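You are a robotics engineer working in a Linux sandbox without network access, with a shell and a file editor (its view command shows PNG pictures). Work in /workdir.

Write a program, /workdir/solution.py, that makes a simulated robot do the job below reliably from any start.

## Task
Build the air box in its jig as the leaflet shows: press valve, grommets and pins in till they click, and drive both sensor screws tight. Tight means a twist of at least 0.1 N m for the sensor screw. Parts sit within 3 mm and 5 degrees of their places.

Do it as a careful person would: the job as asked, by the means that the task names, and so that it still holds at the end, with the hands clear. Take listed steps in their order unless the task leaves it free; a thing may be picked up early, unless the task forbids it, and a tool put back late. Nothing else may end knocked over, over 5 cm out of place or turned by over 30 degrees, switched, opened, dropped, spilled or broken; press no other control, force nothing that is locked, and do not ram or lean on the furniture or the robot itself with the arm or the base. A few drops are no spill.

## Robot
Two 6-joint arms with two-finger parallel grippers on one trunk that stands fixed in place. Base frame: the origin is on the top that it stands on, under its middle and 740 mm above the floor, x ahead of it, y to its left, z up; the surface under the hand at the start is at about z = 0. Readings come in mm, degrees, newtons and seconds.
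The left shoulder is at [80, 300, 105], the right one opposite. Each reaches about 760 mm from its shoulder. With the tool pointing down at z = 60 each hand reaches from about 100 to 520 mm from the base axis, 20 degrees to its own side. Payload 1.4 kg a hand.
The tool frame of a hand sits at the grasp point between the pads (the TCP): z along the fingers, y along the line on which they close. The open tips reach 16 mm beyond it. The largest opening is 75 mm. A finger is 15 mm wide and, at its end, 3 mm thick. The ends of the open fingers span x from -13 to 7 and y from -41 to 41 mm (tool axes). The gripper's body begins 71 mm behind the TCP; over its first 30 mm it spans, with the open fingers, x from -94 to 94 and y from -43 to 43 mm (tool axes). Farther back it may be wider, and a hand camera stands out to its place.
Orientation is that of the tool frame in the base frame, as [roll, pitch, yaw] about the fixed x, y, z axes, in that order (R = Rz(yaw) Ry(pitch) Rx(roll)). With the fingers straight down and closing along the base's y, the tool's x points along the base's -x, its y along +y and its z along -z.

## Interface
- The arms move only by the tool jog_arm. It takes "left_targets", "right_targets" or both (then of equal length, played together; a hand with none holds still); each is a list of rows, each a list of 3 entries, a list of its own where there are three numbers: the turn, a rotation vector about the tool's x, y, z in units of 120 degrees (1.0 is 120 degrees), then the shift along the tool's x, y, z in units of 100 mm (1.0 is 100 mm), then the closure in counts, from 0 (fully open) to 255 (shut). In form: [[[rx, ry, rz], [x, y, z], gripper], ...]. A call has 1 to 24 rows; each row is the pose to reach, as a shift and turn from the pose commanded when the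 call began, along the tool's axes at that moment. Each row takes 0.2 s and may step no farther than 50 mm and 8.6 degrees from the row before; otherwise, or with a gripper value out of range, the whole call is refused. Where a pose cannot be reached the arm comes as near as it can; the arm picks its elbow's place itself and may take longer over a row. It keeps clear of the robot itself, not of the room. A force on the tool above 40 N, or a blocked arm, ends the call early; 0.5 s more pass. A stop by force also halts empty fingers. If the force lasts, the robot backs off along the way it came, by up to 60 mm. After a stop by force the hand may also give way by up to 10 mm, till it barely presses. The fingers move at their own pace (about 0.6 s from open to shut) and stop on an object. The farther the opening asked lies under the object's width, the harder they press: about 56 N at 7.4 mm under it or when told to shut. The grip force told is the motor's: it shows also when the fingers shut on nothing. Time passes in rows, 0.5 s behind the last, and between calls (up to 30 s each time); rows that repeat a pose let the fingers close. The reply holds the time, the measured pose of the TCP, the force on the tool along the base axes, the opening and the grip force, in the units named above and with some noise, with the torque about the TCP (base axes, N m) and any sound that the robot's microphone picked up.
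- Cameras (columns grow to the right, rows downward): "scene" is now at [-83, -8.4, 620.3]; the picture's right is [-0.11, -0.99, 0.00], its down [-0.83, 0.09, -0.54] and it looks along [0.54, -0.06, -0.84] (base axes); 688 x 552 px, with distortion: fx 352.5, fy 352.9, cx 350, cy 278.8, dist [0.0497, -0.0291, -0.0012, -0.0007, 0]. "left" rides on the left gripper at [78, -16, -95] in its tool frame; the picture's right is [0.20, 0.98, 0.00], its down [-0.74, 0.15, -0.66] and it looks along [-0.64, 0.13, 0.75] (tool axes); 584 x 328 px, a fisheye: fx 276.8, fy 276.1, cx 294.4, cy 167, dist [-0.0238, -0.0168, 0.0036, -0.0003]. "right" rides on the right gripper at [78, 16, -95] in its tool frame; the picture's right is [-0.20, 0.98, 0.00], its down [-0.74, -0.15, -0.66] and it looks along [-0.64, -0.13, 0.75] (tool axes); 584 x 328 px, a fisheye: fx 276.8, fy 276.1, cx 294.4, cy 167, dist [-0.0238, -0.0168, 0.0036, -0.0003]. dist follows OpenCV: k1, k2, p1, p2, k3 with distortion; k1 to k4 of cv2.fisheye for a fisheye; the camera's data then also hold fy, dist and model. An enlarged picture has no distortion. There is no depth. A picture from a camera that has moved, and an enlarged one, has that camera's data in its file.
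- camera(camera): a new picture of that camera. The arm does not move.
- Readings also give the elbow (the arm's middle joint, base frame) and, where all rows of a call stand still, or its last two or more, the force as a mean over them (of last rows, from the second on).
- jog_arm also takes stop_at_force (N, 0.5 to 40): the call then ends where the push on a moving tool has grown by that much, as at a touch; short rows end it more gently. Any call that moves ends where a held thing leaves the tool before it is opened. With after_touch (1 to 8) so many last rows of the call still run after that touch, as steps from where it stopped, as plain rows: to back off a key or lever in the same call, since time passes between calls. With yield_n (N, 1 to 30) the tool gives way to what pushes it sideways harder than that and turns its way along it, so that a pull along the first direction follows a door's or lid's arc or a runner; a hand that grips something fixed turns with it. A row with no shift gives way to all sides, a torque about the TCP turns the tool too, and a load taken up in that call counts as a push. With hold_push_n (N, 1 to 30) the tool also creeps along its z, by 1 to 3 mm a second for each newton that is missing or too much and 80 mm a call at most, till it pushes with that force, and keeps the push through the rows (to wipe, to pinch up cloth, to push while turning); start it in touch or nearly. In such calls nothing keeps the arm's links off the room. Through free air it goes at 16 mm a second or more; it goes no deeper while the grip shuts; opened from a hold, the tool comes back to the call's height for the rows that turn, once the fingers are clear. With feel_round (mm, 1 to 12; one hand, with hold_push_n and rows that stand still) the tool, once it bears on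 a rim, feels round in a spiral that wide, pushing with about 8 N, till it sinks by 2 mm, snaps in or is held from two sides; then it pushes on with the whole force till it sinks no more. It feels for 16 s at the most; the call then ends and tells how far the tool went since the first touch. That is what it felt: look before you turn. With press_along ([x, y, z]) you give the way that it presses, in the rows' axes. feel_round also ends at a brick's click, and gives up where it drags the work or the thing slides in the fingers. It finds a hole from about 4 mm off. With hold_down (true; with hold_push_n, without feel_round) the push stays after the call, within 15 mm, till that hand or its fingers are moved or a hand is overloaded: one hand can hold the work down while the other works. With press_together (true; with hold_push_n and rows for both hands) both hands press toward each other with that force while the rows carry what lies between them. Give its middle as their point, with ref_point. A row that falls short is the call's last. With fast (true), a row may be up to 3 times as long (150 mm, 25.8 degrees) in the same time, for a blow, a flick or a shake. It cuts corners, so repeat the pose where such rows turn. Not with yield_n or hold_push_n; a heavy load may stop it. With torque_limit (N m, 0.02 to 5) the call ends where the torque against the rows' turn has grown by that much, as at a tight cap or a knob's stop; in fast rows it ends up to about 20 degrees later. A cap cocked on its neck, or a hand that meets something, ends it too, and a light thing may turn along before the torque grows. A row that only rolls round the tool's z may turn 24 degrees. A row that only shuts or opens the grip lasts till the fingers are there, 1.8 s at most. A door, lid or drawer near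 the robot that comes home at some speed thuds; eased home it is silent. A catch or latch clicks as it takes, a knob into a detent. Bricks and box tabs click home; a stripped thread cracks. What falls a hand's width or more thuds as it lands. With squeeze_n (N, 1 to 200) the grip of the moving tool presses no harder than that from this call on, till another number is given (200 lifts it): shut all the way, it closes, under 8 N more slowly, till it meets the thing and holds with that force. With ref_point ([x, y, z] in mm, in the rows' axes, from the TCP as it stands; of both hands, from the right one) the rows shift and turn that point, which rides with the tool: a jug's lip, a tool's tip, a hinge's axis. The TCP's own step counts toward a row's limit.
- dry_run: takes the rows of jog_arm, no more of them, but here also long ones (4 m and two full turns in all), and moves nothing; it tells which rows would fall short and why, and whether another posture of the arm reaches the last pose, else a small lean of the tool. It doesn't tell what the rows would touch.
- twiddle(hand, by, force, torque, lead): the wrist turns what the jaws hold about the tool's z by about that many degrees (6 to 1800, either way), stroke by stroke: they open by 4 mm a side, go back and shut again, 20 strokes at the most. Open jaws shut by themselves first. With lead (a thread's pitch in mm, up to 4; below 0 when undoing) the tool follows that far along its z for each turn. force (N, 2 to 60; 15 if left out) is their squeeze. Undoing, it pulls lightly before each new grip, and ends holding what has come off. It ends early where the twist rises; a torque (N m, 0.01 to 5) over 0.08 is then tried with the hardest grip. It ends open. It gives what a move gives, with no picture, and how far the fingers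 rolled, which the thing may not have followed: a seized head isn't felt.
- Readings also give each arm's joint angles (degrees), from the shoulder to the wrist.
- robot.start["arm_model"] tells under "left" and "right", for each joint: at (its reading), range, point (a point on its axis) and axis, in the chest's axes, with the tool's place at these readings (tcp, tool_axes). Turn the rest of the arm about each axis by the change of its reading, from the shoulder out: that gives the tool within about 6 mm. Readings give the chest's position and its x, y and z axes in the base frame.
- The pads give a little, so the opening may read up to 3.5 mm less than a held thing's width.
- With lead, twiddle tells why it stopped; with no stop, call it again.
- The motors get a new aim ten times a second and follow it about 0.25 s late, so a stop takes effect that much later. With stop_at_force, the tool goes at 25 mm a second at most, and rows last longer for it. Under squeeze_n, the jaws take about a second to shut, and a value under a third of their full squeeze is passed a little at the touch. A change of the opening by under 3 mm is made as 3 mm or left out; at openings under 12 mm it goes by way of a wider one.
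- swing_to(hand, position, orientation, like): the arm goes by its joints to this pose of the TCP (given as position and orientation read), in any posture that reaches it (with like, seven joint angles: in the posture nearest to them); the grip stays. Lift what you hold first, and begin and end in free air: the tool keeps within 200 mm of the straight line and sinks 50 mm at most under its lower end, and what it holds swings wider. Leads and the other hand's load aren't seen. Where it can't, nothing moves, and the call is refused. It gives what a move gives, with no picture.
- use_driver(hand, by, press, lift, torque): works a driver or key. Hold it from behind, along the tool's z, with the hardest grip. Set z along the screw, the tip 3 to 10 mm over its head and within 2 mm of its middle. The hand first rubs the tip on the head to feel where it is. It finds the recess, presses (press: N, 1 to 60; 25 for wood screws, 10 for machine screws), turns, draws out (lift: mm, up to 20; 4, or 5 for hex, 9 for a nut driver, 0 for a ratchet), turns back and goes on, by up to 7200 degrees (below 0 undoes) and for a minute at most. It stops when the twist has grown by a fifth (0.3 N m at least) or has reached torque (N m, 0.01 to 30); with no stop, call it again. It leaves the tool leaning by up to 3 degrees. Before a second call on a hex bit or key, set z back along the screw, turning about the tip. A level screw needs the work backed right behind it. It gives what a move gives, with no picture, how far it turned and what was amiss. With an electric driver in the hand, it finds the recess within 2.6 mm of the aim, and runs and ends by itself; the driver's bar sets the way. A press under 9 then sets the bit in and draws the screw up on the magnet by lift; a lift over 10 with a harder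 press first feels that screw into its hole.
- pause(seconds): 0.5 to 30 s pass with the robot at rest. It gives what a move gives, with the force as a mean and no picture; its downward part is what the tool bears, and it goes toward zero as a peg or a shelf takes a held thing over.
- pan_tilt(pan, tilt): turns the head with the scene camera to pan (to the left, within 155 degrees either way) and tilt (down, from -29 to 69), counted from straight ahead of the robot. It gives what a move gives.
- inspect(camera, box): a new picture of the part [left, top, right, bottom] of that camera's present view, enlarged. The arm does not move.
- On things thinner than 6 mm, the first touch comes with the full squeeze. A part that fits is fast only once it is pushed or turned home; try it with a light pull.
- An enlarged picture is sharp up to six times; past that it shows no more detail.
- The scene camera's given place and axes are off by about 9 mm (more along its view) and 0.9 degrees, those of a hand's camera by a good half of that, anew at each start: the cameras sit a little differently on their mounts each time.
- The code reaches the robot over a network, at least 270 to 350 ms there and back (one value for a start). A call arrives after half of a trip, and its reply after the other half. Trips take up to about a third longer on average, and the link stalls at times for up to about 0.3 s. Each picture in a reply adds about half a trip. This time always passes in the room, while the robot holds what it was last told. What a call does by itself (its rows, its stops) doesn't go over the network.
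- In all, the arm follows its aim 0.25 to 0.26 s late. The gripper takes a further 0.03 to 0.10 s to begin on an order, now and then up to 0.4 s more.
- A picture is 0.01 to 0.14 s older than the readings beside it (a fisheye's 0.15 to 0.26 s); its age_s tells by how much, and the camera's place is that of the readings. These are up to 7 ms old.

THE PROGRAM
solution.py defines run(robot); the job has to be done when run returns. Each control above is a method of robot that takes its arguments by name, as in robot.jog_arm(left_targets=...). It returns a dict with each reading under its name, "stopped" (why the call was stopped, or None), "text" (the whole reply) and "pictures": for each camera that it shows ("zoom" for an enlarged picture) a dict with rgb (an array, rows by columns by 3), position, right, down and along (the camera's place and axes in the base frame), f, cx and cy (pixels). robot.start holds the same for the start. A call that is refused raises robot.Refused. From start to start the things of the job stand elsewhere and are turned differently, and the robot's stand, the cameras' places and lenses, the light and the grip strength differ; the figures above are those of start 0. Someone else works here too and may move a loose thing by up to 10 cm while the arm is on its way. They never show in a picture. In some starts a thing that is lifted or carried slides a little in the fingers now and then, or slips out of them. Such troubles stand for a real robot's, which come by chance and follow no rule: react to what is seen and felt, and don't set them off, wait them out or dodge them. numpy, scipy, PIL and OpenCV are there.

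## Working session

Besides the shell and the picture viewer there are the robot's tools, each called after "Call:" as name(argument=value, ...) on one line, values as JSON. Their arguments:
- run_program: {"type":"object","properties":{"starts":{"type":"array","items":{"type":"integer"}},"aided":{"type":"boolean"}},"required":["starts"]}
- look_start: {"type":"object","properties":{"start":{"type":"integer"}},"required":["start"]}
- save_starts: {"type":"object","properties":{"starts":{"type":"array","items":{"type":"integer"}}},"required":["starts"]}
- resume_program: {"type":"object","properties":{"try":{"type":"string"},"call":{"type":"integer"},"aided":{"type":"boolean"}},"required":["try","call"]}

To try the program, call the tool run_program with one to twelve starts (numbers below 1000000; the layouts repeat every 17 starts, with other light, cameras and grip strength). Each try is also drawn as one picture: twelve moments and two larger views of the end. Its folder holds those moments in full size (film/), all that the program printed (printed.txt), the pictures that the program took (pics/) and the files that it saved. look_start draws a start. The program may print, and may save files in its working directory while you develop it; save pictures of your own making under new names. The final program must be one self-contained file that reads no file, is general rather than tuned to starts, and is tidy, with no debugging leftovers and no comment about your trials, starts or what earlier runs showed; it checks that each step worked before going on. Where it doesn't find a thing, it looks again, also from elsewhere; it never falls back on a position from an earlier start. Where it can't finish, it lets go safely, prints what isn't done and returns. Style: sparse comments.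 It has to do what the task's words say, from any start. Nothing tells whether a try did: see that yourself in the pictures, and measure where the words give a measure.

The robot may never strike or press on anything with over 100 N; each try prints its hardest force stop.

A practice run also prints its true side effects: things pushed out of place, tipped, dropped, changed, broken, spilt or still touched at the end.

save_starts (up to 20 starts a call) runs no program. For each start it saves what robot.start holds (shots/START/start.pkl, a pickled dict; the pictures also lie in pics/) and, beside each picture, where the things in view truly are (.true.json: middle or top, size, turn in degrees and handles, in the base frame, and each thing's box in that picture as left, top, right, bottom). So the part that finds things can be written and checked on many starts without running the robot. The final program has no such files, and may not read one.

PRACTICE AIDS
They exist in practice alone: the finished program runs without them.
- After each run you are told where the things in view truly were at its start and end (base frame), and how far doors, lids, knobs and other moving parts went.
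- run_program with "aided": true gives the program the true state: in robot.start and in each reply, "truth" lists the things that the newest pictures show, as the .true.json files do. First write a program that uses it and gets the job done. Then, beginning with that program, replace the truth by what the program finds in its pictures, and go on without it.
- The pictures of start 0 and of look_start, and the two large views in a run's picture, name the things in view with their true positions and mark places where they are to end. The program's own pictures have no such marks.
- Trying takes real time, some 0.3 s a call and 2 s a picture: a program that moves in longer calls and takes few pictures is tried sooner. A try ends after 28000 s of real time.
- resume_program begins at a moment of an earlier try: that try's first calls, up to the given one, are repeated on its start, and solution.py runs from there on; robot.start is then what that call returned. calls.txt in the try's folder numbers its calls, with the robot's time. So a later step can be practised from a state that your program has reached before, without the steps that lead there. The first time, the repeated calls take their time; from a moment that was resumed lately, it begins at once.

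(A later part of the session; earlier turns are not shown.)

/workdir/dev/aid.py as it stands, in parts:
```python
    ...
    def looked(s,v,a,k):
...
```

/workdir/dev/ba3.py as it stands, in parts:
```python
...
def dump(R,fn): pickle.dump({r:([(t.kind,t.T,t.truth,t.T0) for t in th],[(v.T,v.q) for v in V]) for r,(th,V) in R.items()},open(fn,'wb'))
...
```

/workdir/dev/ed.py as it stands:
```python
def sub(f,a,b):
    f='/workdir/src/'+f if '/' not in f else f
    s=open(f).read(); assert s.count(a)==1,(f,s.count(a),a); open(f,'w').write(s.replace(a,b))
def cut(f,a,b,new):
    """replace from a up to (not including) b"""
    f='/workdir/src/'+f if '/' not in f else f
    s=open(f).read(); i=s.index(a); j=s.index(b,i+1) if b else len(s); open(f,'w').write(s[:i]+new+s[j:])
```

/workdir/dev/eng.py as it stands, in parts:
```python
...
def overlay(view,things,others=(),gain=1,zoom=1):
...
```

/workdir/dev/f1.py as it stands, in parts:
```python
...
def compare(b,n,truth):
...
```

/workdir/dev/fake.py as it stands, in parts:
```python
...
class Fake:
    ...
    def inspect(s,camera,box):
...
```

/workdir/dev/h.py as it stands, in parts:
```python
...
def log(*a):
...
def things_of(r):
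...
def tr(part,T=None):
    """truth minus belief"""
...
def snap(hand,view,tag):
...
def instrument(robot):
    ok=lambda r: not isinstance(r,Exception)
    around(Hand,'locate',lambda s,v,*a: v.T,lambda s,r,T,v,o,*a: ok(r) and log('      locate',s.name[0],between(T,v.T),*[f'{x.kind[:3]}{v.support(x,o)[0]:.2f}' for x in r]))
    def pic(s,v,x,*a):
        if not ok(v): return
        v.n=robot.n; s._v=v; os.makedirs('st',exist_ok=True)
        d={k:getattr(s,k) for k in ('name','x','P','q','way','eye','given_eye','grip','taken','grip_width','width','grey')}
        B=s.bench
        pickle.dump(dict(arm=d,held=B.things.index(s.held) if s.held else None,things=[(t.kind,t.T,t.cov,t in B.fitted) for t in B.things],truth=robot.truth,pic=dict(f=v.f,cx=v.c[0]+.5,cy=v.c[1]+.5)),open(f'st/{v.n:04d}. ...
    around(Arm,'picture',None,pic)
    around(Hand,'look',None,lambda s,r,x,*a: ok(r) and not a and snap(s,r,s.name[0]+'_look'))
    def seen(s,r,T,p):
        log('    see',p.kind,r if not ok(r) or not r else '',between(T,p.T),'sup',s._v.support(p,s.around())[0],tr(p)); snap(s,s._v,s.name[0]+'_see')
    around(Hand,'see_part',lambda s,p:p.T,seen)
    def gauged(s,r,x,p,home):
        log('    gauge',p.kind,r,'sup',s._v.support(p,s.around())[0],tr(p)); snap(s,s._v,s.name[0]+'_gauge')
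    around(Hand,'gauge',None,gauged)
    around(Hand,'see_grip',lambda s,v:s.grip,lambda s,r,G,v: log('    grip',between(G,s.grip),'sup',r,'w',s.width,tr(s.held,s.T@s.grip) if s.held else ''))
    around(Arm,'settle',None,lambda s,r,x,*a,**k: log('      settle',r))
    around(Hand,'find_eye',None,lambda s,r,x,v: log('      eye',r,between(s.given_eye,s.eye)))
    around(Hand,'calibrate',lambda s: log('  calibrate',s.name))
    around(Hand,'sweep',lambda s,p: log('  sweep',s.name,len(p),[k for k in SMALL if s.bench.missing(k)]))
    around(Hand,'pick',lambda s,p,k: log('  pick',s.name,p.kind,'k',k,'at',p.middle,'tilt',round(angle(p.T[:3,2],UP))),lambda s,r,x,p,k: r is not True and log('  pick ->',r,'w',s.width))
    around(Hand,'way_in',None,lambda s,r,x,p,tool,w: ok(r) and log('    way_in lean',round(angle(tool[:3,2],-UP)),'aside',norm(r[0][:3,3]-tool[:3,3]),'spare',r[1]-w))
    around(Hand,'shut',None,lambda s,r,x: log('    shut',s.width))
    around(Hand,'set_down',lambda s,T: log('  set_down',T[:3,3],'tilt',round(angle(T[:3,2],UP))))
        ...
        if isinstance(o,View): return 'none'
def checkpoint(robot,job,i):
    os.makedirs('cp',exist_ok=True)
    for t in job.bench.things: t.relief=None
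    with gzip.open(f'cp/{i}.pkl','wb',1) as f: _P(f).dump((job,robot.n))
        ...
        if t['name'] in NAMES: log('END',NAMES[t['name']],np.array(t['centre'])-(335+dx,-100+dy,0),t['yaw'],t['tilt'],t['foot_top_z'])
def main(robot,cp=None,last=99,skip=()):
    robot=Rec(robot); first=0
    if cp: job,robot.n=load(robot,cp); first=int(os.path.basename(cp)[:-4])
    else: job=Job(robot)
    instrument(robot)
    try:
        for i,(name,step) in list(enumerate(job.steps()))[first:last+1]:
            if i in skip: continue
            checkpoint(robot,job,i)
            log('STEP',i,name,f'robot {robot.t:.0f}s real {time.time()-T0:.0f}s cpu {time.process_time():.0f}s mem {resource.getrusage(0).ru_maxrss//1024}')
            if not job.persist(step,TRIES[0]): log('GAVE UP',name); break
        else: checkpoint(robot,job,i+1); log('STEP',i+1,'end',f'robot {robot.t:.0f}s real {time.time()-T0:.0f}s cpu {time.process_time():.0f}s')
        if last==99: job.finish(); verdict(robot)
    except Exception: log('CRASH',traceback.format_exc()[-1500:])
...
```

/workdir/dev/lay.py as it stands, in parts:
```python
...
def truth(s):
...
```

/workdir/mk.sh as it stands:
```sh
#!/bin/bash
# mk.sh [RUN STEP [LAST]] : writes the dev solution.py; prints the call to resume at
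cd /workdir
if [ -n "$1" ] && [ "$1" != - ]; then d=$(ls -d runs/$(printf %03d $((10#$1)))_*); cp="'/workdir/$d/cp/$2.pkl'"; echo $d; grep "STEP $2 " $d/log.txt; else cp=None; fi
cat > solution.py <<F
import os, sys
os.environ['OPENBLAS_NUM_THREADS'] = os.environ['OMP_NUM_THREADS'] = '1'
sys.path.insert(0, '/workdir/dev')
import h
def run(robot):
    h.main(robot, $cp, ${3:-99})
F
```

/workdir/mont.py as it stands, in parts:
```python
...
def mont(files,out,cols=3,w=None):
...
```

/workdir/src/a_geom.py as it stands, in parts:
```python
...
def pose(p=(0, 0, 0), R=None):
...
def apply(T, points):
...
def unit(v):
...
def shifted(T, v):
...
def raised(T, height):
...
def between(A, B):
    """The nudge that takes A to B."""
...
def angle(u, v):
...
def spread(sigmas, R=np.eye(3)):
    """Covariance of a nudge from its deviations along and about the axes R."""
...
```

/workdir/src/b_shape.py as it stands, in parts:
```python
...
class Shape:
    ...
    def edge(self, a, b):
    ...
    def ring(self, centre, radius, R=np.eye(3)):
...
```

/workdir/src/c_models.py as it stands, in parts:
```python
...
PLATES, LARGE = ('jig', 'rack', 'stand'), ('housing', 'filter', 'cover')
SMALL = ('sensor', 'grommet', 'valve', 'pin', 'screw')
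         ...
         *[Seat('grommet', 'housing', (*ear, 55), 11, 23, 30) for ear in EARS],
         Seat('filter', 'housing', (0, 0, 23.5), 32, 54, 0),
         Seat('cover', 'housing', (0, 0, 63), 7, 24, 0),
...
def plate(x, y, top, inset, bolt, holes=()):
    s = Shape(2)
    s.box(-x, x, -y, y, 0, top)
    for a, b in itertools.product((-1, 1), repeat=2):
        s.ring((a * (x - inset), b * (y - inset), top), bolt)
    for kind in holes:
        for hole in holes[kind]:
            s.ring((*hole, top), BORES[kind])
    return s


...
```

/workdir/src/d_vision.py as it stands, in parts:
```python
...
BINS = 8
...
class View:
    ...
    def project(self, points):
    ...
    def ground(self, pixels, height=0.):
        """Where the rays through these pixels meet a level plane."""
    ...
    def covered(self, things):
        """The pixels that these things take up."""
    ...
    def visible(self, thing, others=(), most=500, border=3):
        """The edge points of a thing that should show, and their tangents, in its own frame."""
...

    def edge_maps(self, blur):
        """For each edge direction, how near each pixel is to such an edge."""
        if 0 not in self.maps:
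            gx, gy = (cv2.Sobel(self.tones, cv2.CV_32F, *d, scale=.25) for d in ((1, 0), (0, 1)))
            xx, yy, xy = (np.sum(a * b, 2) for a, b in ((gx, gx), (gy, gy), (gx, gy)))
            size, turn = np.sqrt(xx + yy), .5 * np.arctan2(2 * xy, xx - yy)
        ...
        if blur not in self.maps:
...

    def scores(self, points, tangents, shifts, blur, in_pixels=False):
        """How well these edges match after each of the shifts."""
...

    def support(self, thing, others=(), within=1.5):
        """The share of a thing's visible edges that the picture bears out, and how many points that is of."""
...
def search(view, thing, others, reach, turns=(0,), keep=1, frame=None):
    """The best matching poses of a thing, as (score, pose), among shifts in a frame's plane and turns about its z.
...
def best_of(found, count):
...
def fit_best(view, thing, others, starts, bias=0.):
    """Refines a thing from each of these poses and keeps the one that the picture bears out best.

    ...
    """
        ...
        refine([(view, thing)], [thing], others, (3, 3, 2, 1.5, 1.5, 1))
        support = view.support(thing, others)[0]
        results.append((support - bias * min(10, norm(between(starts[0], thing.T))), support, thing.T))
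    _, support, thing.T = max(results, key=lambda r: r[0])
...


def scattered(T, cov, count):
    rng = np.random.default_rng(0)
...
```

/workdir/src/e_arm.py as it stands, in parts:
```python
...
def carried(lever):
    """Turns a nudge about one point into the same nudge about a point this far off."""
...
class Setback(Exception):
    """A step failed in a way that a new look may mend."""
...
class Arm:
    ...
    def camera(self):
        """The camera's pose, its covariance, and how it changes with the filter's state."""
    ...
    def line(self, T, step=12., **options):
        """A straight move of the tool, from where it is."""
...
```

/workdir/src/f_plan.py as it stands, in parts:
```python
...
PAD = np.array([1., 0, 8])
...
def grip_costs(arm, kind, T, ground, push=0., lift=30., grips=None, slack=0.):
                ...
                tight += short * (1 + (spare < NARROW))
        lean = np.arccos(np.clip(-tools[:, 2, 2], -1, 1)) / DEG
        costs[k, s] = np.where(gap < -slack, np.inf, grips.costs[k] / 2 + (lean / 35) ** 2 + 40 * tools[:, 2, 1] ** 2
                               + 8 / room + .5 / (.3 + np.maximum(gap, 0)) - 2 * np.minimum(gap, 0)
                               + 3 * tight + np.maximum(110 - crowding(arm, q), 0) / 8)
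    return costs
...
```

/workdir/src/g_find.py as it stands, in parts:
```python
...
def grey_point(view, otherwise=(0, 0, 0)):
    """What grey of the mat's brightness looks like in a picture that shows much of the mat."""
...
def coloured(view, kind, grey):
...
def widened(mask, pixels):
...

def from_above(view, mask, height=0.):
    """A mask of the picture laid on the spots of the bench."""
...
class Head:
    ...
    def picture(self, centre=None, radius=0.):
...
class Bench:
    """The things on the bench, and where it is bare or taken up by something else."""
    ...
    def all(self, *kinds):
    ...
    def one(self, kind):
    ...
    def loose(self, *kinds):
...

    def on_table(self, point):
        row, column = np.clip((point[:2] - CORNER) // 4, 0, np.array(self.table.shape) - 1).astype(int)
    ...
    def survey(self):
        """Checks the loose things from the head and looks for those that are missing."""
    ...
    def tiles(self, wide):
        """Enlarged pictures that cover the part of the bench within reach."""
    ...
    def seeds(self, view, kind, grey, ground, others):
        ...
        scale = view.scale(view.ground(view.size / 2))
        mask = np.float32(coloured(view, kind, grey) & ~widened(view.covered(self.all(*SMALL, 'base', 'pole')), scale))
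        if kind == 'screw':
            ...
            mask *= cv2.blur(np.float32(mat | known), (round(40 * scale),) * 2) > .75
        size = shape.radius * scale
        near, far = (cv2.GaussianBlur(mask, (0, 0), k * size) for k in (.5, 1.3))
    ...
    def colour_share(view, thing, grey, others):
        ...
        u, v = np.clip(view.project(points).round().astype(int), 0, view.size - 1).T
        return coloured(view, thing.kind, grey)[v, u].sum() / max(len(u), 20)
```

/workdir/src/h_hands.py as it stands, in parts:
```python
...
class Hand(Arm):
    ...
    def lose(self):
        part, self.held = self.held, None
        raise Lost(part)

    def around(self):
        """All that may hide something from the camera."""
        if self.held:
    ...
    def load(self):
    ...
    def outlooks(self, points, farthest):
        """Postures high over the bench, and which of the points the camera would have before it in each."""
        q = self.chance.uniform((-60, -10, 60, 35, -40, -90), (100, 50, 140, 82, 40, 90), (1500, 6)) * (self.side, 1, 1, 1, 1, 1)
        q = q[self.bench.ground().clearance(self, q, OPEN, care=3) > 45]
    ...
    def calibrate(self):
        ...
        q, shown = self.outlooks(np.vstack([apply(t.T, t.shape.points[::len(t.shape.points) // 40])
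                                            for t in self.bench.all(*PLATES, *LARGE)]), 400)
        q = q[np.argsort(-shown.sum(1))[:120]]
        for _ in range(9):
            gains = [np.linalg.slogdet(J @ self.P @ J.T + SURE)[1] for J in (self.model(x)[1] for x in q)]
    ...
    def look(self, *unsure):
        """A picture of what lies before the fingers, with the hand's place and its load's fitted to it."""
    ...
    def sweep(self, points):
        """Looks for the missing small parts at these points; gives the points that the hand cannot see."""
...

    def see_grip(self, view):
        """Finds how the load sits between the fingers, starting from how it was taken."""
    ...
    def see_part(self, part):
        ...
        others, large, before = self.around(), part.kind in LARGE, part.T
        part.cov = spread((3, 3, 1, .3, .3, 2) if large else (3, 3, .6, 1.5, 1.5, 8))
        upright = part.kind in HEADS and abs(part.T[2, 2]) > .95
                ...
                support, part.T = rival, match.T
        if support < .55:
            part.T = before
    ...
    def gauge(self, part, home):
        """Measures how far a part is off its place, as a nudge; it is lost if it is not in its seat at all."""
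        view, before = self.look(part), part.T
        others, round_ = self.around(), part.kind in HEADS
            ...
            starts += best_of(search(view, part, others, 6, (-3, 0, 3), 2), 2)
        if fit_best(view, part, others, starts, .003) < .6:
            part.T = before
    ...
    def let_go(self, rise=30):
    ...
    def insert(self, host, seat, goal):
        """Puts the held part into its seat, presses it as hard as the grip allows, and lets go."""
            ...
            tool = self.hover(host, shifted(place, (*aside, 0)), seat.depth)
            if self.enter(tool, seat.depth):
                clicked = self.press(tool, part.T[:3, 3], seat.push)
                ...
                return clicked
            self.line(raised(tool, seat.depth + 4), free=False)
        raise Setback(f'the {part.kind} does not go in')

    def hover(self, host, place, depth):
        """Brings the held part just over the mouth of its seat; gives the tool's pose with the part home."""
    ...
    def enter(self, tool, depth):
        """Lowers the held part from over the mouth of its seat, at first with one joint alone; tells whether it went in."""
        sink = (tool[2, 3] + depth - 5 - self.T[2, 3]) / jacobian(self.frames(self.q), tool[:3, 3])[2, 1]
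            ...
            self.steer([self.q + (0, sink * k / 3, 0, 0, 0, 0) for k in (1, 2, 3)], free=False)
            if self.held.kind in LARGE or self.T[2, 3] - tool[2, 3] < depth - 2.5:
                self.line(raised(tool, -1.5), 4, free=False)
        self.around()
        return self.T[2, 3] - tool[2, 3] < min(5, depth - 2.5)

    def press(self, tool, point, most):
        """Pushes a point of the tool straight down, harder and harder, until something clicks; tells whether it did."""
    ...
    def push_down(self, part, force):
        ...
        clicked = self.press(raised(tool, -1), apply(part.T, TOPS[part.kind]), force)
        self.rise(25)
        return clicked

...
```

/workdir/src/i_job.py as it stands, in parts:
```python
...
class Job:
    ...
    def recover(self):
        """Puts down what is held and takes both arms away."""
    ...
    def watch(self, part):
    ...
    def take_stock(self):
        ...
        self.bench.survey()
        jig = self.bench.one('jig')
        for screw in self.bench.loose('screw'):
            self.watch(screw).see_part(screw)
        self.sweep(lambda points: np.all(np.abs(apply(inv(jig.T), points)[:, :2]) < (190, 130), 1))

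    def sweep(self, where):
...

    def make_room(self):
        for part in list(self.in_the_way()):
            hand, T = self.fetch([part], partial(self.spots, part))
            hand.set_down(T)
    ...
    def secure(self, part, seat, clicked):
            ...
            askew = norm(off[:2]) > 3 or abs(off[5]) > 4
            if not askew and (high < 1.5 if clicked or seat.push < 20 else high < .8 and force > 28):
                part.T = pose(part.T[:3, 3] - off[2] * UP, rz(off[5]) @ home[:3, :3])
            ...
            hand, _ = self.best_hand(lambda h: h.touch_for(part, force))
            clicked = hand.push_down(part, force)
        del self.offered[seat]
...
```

View /workdir/pics/m.png

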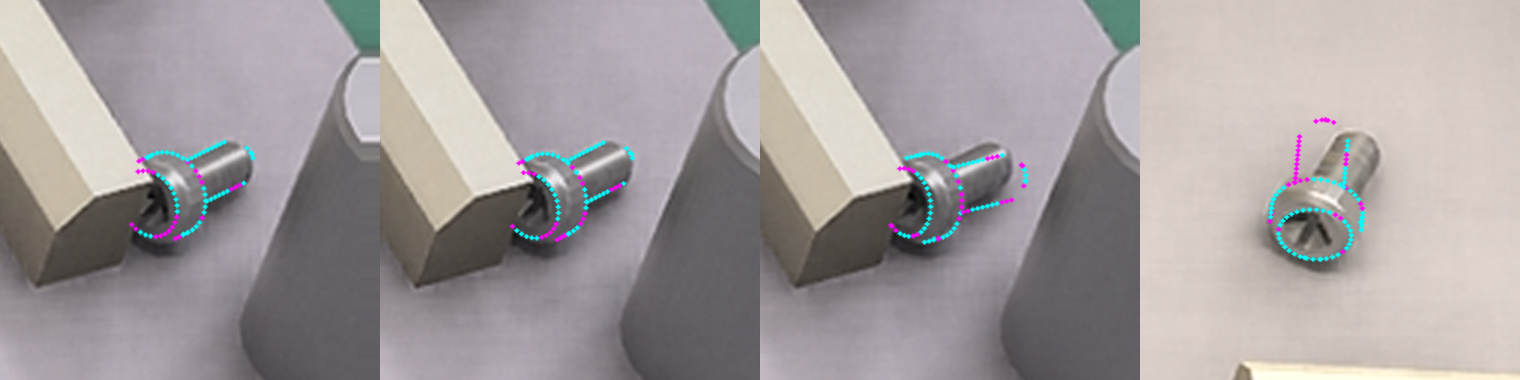

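```bash
cd /workdir/dev; cat f1.py; ls ../mos; python - <<'E'
from lay import *
print([t for t in truth(0) if 'screw' in t['name']][0])
d=pickle.load(open('/workdir/mos/17.pkl','rb')); print([(np.round(b),round(p['f'])) for b,p in d['tiles']][:4],len(d['tiles']))
E
```

```text
from fake import *
import time
def compare(b,n,truth):
    out=[]; used=set()
    for t in plates(n)[:3]+[x for x in map(from_truth,truth) if x]:
        c=[u for u in b.all(t.kind) if id(u) not in used]
        u=min(c,key=lambda u:norm(u.middle-t.middle)) if c else None
        if u is None or norm(u.middle-t.middle)>25: out.append(f'!!MISS {t.kind}{t.middle.round()}'); continue
        used.add(id(u)); d=norm(u.middle-t.middle); dt=angle(u.T[:3,2],UP)-angle(t.T[:3,2],UP)
        a=wrap(heading(u.T[:3,0])-heading(t.T[:3,0])) if t.kind not in HEADS else 0
        if t.kind=='filter': a=wrap(2*a)/2
        out.append(f'{t.kind[:3]} {d:.1f}'+(f' tilt{dt:.0f}' if abs(dt)>5 else '')+(f' yaw{a:.0f}' if abs(a)>1.5 else '')+(f' z{(u.middle-t.middle)[2]:.0f}' if abs((u.middle-t.middle)[2])>2.5 else ''))
    out+=[f'!!EXTRA {u.kind}{u.middle.round()}' for u in b.things[3:] if id(u) not in used]
    return ', '.join(out)
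if __name__=='__main__':
  for n in map(int,sys.argv[1:]):
    F=Fake(n); b=Bench(F); t0=time.time(); b.survey()
    print(n,f'{time.time()-t0:.0f}s',F.calls,compare(b,n,F.truth),flush=True)
    w=b.head.picture(); im=overlay(w,b.things,(),1,2)
    u=cv2.resize(b.unknown,b.mat.shape[::-1]); top=np.dstack([u*.9,b.mat*150+b.table*50,cv2.resize(b.ground().heights-b.unknown,b.mat.shape[::-1]).clip(0,80)*3]).astype('u1')[::-1,::-1]
    im[:350,:550]=top; cv2.imwrite(f'/tmp/f{n}.png',im[...,::-1])
17.pkl
20.pkl
21.pkl
22.pkl
24.pkl
25.pkl
29.pkl
30.pkl
31.pkl
33.pkl
{'name': 'sensor screw', 'centre': [460.0, -265.0, 4.0], 'size': [11.0, 11.0, 18.0], 'yaw': 12.0, 'tilt': 78, 'foot_top_z': [-4.0, 13.0], 'box': [425, 216, 433, 221]}
[(array([  0,   0, 688, 552]), 284), (array([  0., 182., 120., 278.]), 1729), (array([  0., 274., 120., 370.]), 1727), (array([  0., 365., 120., 461.]), 1660)] 20
```

```bash
cd /workdir/dev; cat > e.py <<'E'
from ed import *
sub('g_find.py','''def from_above(''','''def marked(view, kind, grey, others):
    """The pixels that look like a kind of small part. Bare metal also has to show edges that nothing known accounts for."""
    mask = coloured(view, kind, grey)
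    if kind == 'screw':
        scale, known = view.scale(view.ground(view.size / 2)), np.zeros_like(mask)
        for thing in others:
            u, v = view.project(apply(thing.T, view.visible(thing, others, 5000)[0])).round().astype(int).T
            known[v, u] = True
        mask &= widened((view.edge_distances().min(0) == 0) & ~widened(known, 1.6 * scale), 1.5 * scale)
    return mask


def from_above(''')
cut('g_find.py','        mask = np.float32(coloured(view, kind, grey) & ~widened(view.covered(self.all(*SMALL','        size = shape.radius',
'''        mask = np.float32(marked(view, kind, grey, others) & ~widened(view.covered(self.all(*SMALL, 'base', 'pole')), scale))
        if kind == 'screw':
            mask *= 1 - .5 * view.covered(self.all(*LARGE))
            known = coloured(view, 'mat', grey) | view.covered(self.all(*PLATES, *LARGE))
            mask *= cv2.blur(np.float32(known), (round(40 * scale),) * 2) > .75
''')
sub('g_find.py','return coloured(view, thing.kind, grey)[v, u].sum()','return marked(view, thing.kind, grey, [t for t in others if t is not thing])[v, u].sum()')
cut('d_vision.py','    def edge_maps(self, blur):','    def scores(',
'''    def edge_distances(self):
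        """For each edge direction, how far each pixel is from such an edge."""
        if 0 not in self.maps:
            gx, gy = (cv2.Sobel(self.tones, cv2.CV_32F, *d, scale=.25) for d in ((1, 0), (0, 1)))
            xx, yy, xy = (np.sum(a * b, 2) for a, b in ((gx, gx), (gy, gy), (gx, gy)))
            size, turn = np.sqrt(xx + yy), .5 * np.arctan2(2 * xy, xx - yy)
            thin = cv2.Canny((8 * size * np.cos(turn)).astype(np.int16), (8 * size * np.sin(turn)).astype(np.int16),
                             8 * (2 * self.noise + 1), 8 * (3.5 * self.noise + 3), L2gradient=True) > 0
            close = [np.abs((turn / math.pi * BINS - k + BINS / 2) % BINS - BINS / 2) < .9 for k in range(BINS)]
            self.maps[0] = np.array([cv2.distanceTransform((~(thin & c)).astype(np.uint8), cv2.DIST_L2, 3)
                                     for c in close])
        return self.maps[0]

    def edge_maps(self, blur):
        if blur not in self.maps:
            near = np.exp(-.5 * np.minimum(self.edge_distances() / blur, 9) ** 2)
            clutter = np.array([cv2.blur(m, (int(8 * blur) + 9,) * 2) for m in near])
            self.maps[blur] = near - .7 * clutter
        return self.maps[blur]

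''')
sub('c_models.py','''        s.ring((a * (x - inset), b * (y - inset), top), bolt)
''','''        for radius in (bolt, bolt / 2):
            s.ring((a * (x - inset), b * (y - inset), top), radius)
''')
E
python e.py; cat > f4.py <<'E'
from f1 import *
for n in map(int,sys.argv[1:]):
    F=Fake(n); b=Bench(F); tru=[x for x in map(from_truth,F.truth) if x and x.kind=='screw']; out=[]
    m=Bench.match
    def match(s,v,kind,px,g,o):
        r=m(s,v,kind,px,g,o)
        if kind=='screw':
            t=r[1]; u=min(tru,key=lambda u:norm(u.middle-t.middle)); d=norm(u.middle-t.middle)
            out.append((f'TRUE{d:.1f}/{angle(u.T[:3,2],t.T[:3,2]):.0f}d' if d<8 else 'f')+f' {r[0]:.2f},{s.colour_share(v,t,grey_point(b.head.picture()),o):.2f}')
        return r
    Bench.match=match; b.survey(); Bench.match=m
    print(n,len(tru),' | '.join(out),[x for x in compare(b,n,F.truth).split(', ') if '!!' in x],flush=True)
E
export OPENBLAS_NUM_THREADS=1; (python f4.py 17 20 21 22 24 > /tmp/o1 2>&1 & python f4.py 25 29 30 31 33 > /tmp/o2 2>&1; wait; cat /tmp/o1 /tmp/o2)
```

```text
17 2 TRUE0.6/53d 0.74,0.59 | TRUE2.3/58d 0.57,0.50 | f 0.24,0.01 | f 0.34,0.00 | f 0.26,0.15 | f 0.20,0.76 | f -0.01,0.00 | f 0.37,0.79 | f 0.25,0.72 | f 0.30,0.77 | f 0.26,0.67 | f 0.15,0.00 | f 0.27,0.71 | TRUE0.6/54d 0.75,0.60 | f 0.34,0.77 | f 0.51,0.83 []
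20 2 TRUE1.0/46d 0.76,0.59 | f -0.09,0.00 | TRUE1.0/52d 0.79,0.68 ['!!MISS grommet[120. 442.  11.]', '!!MISS pin[183. 724.   8.]']
21 2 f -0.09,0.00 | f 0.24,0.00 | TRUE0.7/42d 0.72,0.56 | f -0.06,0.62 | f -0.09,0.00 | TRUE1.3/12d 0.63,1.00 []
22 2 f 0.13,0.00 | TRUE0.9/38d 0.60,0.68 | TRUE1.0/1d 0.80,1.00 | f 0.37,0.00 | f -0.05,0.00 | f 0.21,0.08 | f 0.25,0.00 | f 0.30,0.60 | f 0.53,1.00 | f 0.36,0.68 | f 0.23,0.66 | f 0.41,0.76 | f 0.37,0.62 | f 0.34,0.73 | f 0.06,0.69 | f 0.40,0.62 ['!!MISS grommet[ 80. 608.  11.]']
24 2 TRUE0.5/1d 0.70,1.00 | f -0.05,0.00 | f 0.19,0.00 | TRUE1.0/49d 0.63,0.41 []
25 2 TRUE1.1/54d 0.79,0.85 | TRUE0.8/1d 0.83,1.00 []
29 2 f -0.01,0.00 | TRUE1.3/1d 0.90,1.00 | TRUE0.9/52d 0.69,0.52 []
30 2 f 0.32,0.00 | TRUE1.0/42d 0.66,0.64 | f -0.01,0.00 | TRUE0.6/2d 0.80,0.54 []
31 2 TRUE0.7/51d 0.72,0.89 | TRUE0.7/1d 0.79,1.00 []
33 2 f -0.01,0.00 | TRUE0.7/47d 0.70,0.60 | f 0.38,0.05 | TRUE1.3/56d 0.64,0.51 []
```

```bash
cd /workdir/dev; cat > f5.py <<'E'
from f1 import *
import mont
ims=[]
for n in map(int,sys.argv[1:]):
    F=Fake(n); b=Bench(F); b.survey(); tru=[x for x in map(from_truth,F.truth) if x and x.kind=='screw']
    for t in b.all('screw'):
        v=b.head.picture(t.middle,35); u=min(tru,key=lambda u:norm(u.middle-t.middle))
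        im=cv2.getRectSubPix(overlay(v,[t],b.things,1,3),(250,250),tuple(3*v.project(t.middle))); cv2.putText(im,f'{n} {v.support(t,b.things)[0]:.2f} {angle(u.T[:3,2],t.T[:3,2]):.0f}d tilt{angle(t.T[:3,2],UP):.0f}',(2,14),0,.5,(255,255,0)); ims.append(im)
pickle.dump(ims,open(f'/tmp/i{sys.argv[1]}.pkl','wb'))
E
cat > f5.sh <<'E'
export OPENBLAS_NUM_THREADS=1; (python f5.py 17 20 21 22 24 & python f5.py 25 29 30 31 33; wait)
python -c "
import pickle,sys; sys.path.insert(0,'..'); import mont
mont.mont(pickle.load(open('/tmp/i17.pkl','rb'))+pickle.load(open('/tmp/i25.pkl','rb')),'/workdir/pics/m.png',7)"
E
bash f5.sh
```

```text
(no output)
```

View /workdir/pics/m.png

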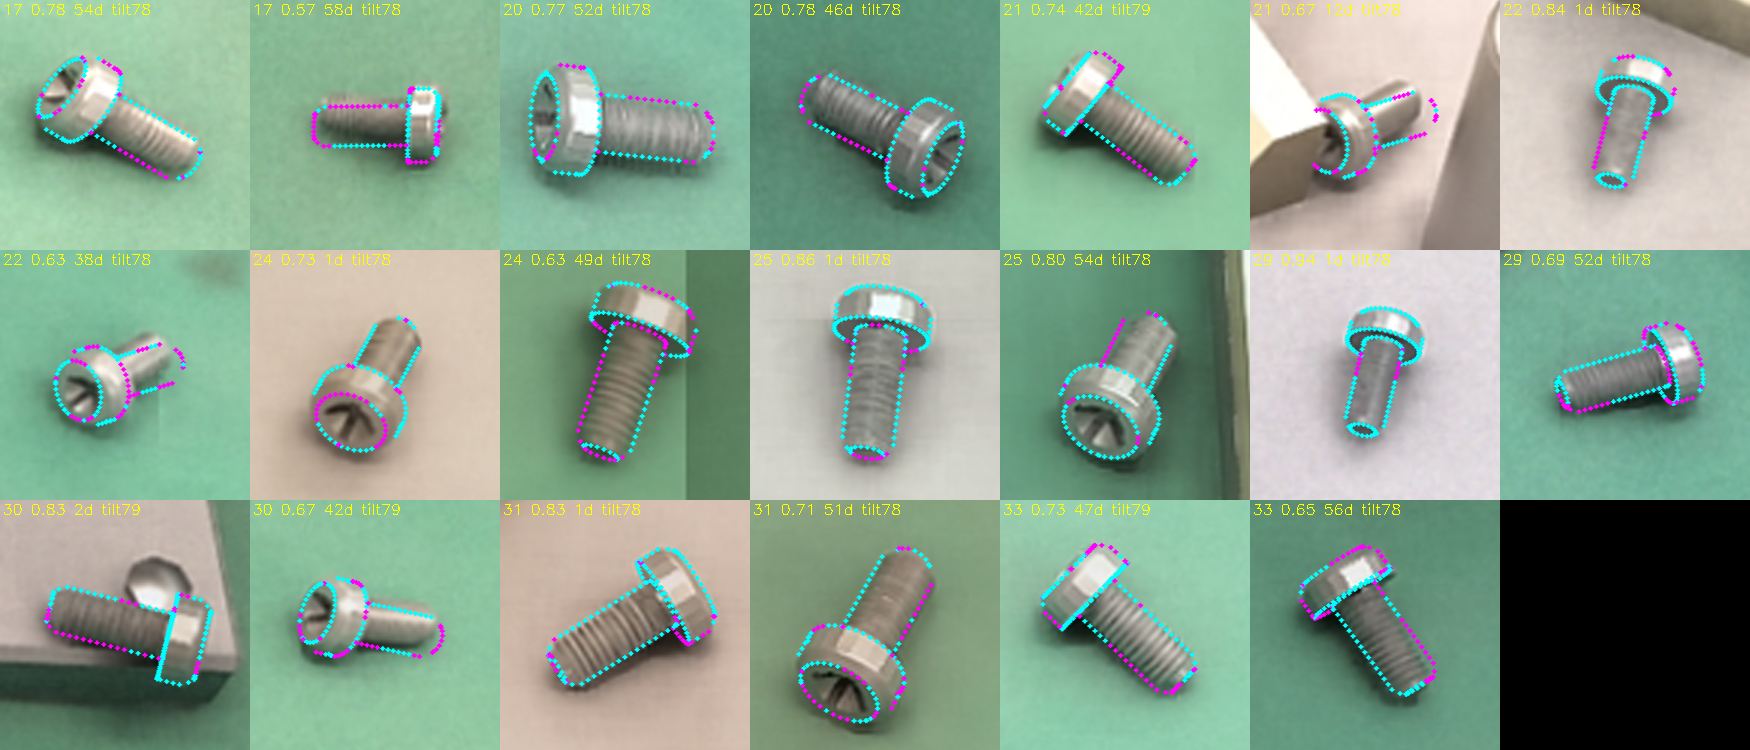

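```bash
cd /workdir/dev; cat > e.py <<'E'
from ed import *
sub('c_models.py','(0, 0, 23.5), 32, 54','(0, 0, 25.5), 30, 52')
cut('d_vision.py','''        support = view.support(thing, others)[0]
        results.append((support - bias''','def scattered',
'''        results.append((*view.support(thing, others), thing.T))
    enough = max(count for _, count, _ in results) / 2 + 1
    results = [(support * min(1, count / enough), T) for support, count, T in results]
    support, thing.T = max(results, key=lambda r: r[0] - bias * min(10, norm(between(starts[0], r[1]))))
    return support


''')
sub('f_plan.py','''        lean = np.arccos(np.clip(-tools[:, 2, 2], -1, 1)) / DEG
''','''        lean = np.arccos(np.clip(-tools[:, 2, 2], -1, 1)) / DEG
        sight = np.linspace(PAD, arm.eye[:3, 3], 14)[2:] @ tools[:, :3, :3].transpose(0, 2, 1) + tools[:, None, :3, 3]
        blind = np.any(ground.height(sight, 0) > sight[..., 2] + 8, 1)
''')
sub('f_plan.py','+ 3 * tight + np','+ 3 * tight + 5 * blind + np')
sub('h_hands.py','(1500, 6))','(3000, 6))')
sub('h_hands.py','''for t in self.bench.all(*PLATES, *LARGE)]), 400)
        q = q[np.argsort(-shown.sum(1))[:120]]
''','''for t in self.bench.all(*PLATES, *LARGE)]), 430)
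        counts = np.sort(shown.sum(1))[::-1]
        q = q[np.argsort(-shown.sum(1))[:np.clip(np.sum(counts > .4 * counts[0]), 12, 150)]]
''')
cut('h_hands.py','    def see_grip(self','        part.cov = spread((3, 3, 1, .3',
'''    def close_up(self, part, view):
        """Screws are too small and dull for the whole picture."""
        return self.picture(part.middle, 45) if part.kind == 'screw' else view

    def see_grip(self, view):
        """Finds how the load sits between the fingers, starting from how it was taken."""
        part, others = self.held, self.around()
        if self.width < self.grip_width - 4.5:
            self.lose()
        if len(view.visible(part, others)[0]) < .6 * len(view.visible(part, others[-1:])[0]):
            return
        view = self.close_up(part, view)
        between_pads, part.T = self.T @ pose(PAD, rx(-90)), self.T @ self.taken
        before, lever = part.T, carried(part.T[:3, 3] - apply(self.T, PAD))
        part.cov = lever @ spread((1.5, .7, 1.5, 1.5, 3, 1.5), self.T) @ lever.T
        starts = [before] + best_of(search(view, part, others, 3, (-3, 0, 3), 2, between_pads), 2)
        support = fit_best(view, part, others, starts, .005)
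        if support < .75:
            starts, part.T = [part.T], before
            turns = np.arange(-60, 61, 3 if part.kind in LARGE else 6)
            starts += best_of(search(view, part, others, 12, turns, 5, between_pads), 5)
            support = fit_best(view, part, others, starts, .01)
        if support > .45:
            ray, moved = unit(part.middle - view.T[:3, 3]), part.middle - apply(before, part.shape.middle)
            slid = norm(np.r_[np.cross(ray, moved), between(before, part.T)[3:] / 2]) > 3.5
            if part.kind not in LARGE and not slid:
                # One picture tells little of how far away a small thing is.
                part.T = shifted(part.T, -.75 * (ray @ moved) * ray)
            self.grip = inv(self.T) @ part.T
            self.taken = self.grip if slid else self.taken
        self.around()

    def see_part(self, part):
        """Finds a loose part again near where it was; tells whether it lies much as was thought."""
        view = self.close_up(part, self.look(part))
        others, large, before = self.around(), part.kind in LARGE, part.T
''')
sub('h_hands.py','if support < .55:','if support < .5:')
sub('h_hands.py','view, before = self.look(part), part.T','view, before = self.close_up(part, self.look(part)), part.T')
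sub('h_hands.py','starts, .003) < .6:','starts, .003) < .5:')
cut('h_hands.py','''            if self.enter(tool, seat.depth):''','    def hover(',
'''            landed = height = self.enter(tool, seat.depth)
            clicked = False
            if seat.push and height < 8.5:
                clicked = self.press(tool, part.T[:3, 3], seat.push)
                height = self.T[2, 3] - tool[2, 3]
            if height < min(5.5, seat.depth - 2.8):
                self.let_go(min(seat.lift + 10, 30))
                return clicked
            if part.kind not in LARGE:
                self.feel_rim(seat.depth - .6 - landed)
            self.line(raised(tool, seat.depth + 4), free=False)
        raise Setback(f'the {part.kind} does not go in')

    def feel_rim(self, higher):
        """The load met the rim this much later than foreseen, so it is nearer to the camera than it looked."""
        ray = unit(apply(self.grip, self.held.shape.middle) - self.eye[:3, 3])
        rise = self.T[2, :3] @ ray
        self.grip = self.taken = shifted(self.grip, np.clip(higher, -2, 2) * rise / (rise ** 2 + .15) * ray)

''')
sub('h_hands.py','''at first with one joint alone; tells whether it went in."""''','''at first with one joint alone; gives how high it stays."""''')
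sub('h_hands.py','return self.T[2, 3] - tool[2, 3] < min(5, depth - 2.5)','return self.T[2, 3] - tool[2, 3]')
sub('h_hands.py','''if self.held.kind in LARGE or self.T[2, 3] - tool[2, 3] < depth - 2.5:''','''if self.held.kind in LARGE or self.T[2, 3] - tool[2, 3] < depth - 2:''')
sub('h_hands.py','''        part, self.held = self.held, None
        if part:
            part.T = self.T @ self.grip
        self.fingers''','''        part, self.held = self.held, None
        if part:
            part.T = self.T @ self.grip
        self.bench.jostle()
        self.fingers''')
sub('h_hands.py','''            self.line(raised(tool, seat.depth + 4), free=False)
''','''            self.bench.jostle()
            self.line(raised(tool, seat.depth + 4), free=False)
''')
sub('h_hands.py','''        self.rise(25)
        return clicked''','''        self.bench.jostle()
        self.rise(25)
        return clicked''')
sub('g_find.py','''    def on_table(''','''    def jostle(self):
        """The box has some play in the jig."""
        for part in set(self.fitted) & set(self.all(*LARGE)):
            part.cov = part.cov + spread((.7, .7, .1, .05, .05, .3))

    def on_table(''')
sub('i_job.py','''        jig = self.bench.one('jig')
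        for screw in self.bench.loose('screw'):
            self.watch(screw).see_part(screw)
        self.sweep(lambda points: np.all(np.abs(apply(inv(jig.T), points)[:, :2]) < (190, 130), 1))
''','''        for screw in self.bench.loose('screw'):
            self.watch(screw).see_part(screw)
''')
sub('i_job.py','''    def make_room(self):
''','''    def make_room(self):
        self.sweep(lambda points: np.all(np.abs(apply(inv(self.bench.one('jig').T), points)[:, :2]) < (190, 130), 1))
''')
sub('i_job.py','(high < 1.5 if clicked or seat.push < 20 else high < .8 and force > 28)','high < 1.5 and (clicked or seat.push < 20 or force != 28)')
sub('i_job.py','clicked = hand.push_down(part, force)','clicked |= hand.push_down(part, force)')
H='/workdir/dev/h.py'
sub(H,"lambda s,v,*a: v.T,lambda s,r,T,v,o,*a","lambda s,v,*a: s.camera()[0],lambda s,r,T,v,o,*a")
sub(H,"log('    grip',between(G,s.grip),'sup',r,'w',s.width,tr(s.held,s.T@s.grip) if s.held else ''))","(log('    grip',between(G,s.grip),'sup',s._v.support(s.held,s.around())[0] if s.held else r,'w',s.width,tr(s.held,s.T@s.grip) if s.held else ''),s._v is not v and snap(s,s._v,s.name[0]+'_grip')))")
sub(H,"""            checkpoint(robot,job,i)
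""","""            if i==0: mosaic(robot,job)
            checkpoint(robot,job,i)
""")
sub(H,"def main(","""def mosaic(robot,job):
    if not robot.start.get('truth'): return
    s=int(os.getcwd().split('start')[-1].split('_')[0]); f=f'/workdir/mos/{s}.pkl'
    if any(int(os.path.basename(g)[:-4])%17==s%17 for g in G.glob('/workdir/mos/*.pkl')): return
    job.recover(); tiles=[]; T=[]
    for b in [[0,0,688,552]]+[[x,y,x+120,y+96] for x in np.linspace(0,568,6).tolist() for y in (182,274,365,456)]:
        r=robot.inspect(camera='scene',box=b); p=dict(r['pictures']['zoom']); p['rgb']=cv2.imencode('.png',p['rgb'])[1]; tiles.append((b,p)); T+=things_of(r)
    pickle.dump(dict(start=robot.start,truth=T,tiles=tiles),open(f,'wb'))
def main(""")
E
python e.py; python p1.py 0 4 7; cd ..; ./mk.sh
```

```text
0 24s mvval | mvpin | gro 18 l140@[396,356] l60 | pin 23 r90@[149,29] l60 | pin 25 l90@[147,29] r60 | scr 16 r65@[148,23] l60
4 32s mvgro | mvscr | mvscr | cov 17 r38@[144,164] r15 | pin 21 r115@[55,-591] r45 | pin 13 l80 | pin 26 l55@[98,-76] r55 | scr 13 r35
7 22s mvsen | mvpin | mvpin | mvscr | mvscr | pin 17 l50 | sen 13 r0@[110,-613] r23 | scr 15 r75@[148,23] l60
```

```bash
cd /workdir && ls && wc -l src/*.py dev/h.py && cat solution.py && cat mk.sh lg.sh
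```

```text
dev
lg.sh
mk.sh
mont.py
mos
ov.sh
pics
runs
shots
solution.py
src
start0
tr.py
   103 src/a_geom.py
   145 src/b_shape.py
   182 src/c_models.py
   241 src/d_vision.py
   341 src/e_arm.py
   358 src/f_plan.py
   302 src/g_find.py
   492 src/h_hands.py
   251 src/i_job.py
   164 dev/h.py
  2579 total
import os, sys
os.environ['OPENBLAS_NUM_THREADS'] = os.environ['OMP_NUM_THREADS'] = '1'
sys.path.insert(0, '/workdir/dev')
import h
def run(robot):
    h.main(robot, None, 99)
#!/bin/bash
# mk.sh [RUN STEP [LAST]] : writes the dev solution.py; prints the call to resume at
cd /workdir
if [ -n "$1" ] && [ "$1" != - ]; then d=$(ls -d runs/$(printf %03d $((10#$1)))_*); cp="'/workdir/$d/cp/$2.pkl'"; echo $d; grep "STEP $2 " $d/log.txt; else cp=None; fi
cat > solution.py <<F
import os, sys
os.environ['OPENBLAS_NUM_THREADS'] = os.environ['OMP_NUM_THREADS'] = '1'
sys.path.insert(0, '/workdir/dev')
import h
def run(robot):
    h.main(robot, $cp, ${3:-99})
F
#!/bin/bash
# lg.sh START [depth 0..3] [from call] [to call]
d=$(ls -d /workdir/runs/*_start$1 | tail -1); [ -d /workdir/runs/$1 ] && d=/workdir/runs/$1
awk -v D=${2:-1} -v a=${3:-0} -v b=${4:-99999} '{n=substr($0,1,4)+0; if (substr($0,1,4)!~/^ *[0-9]+$/) {if(last>=a&&last<=b)print; next}; last=n; r=substr($0,6); match(r,/^ */); if (RLENGTH<=2*D && n>=a && n<=b) print}' $d/log.txt | cut -c1-190
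```

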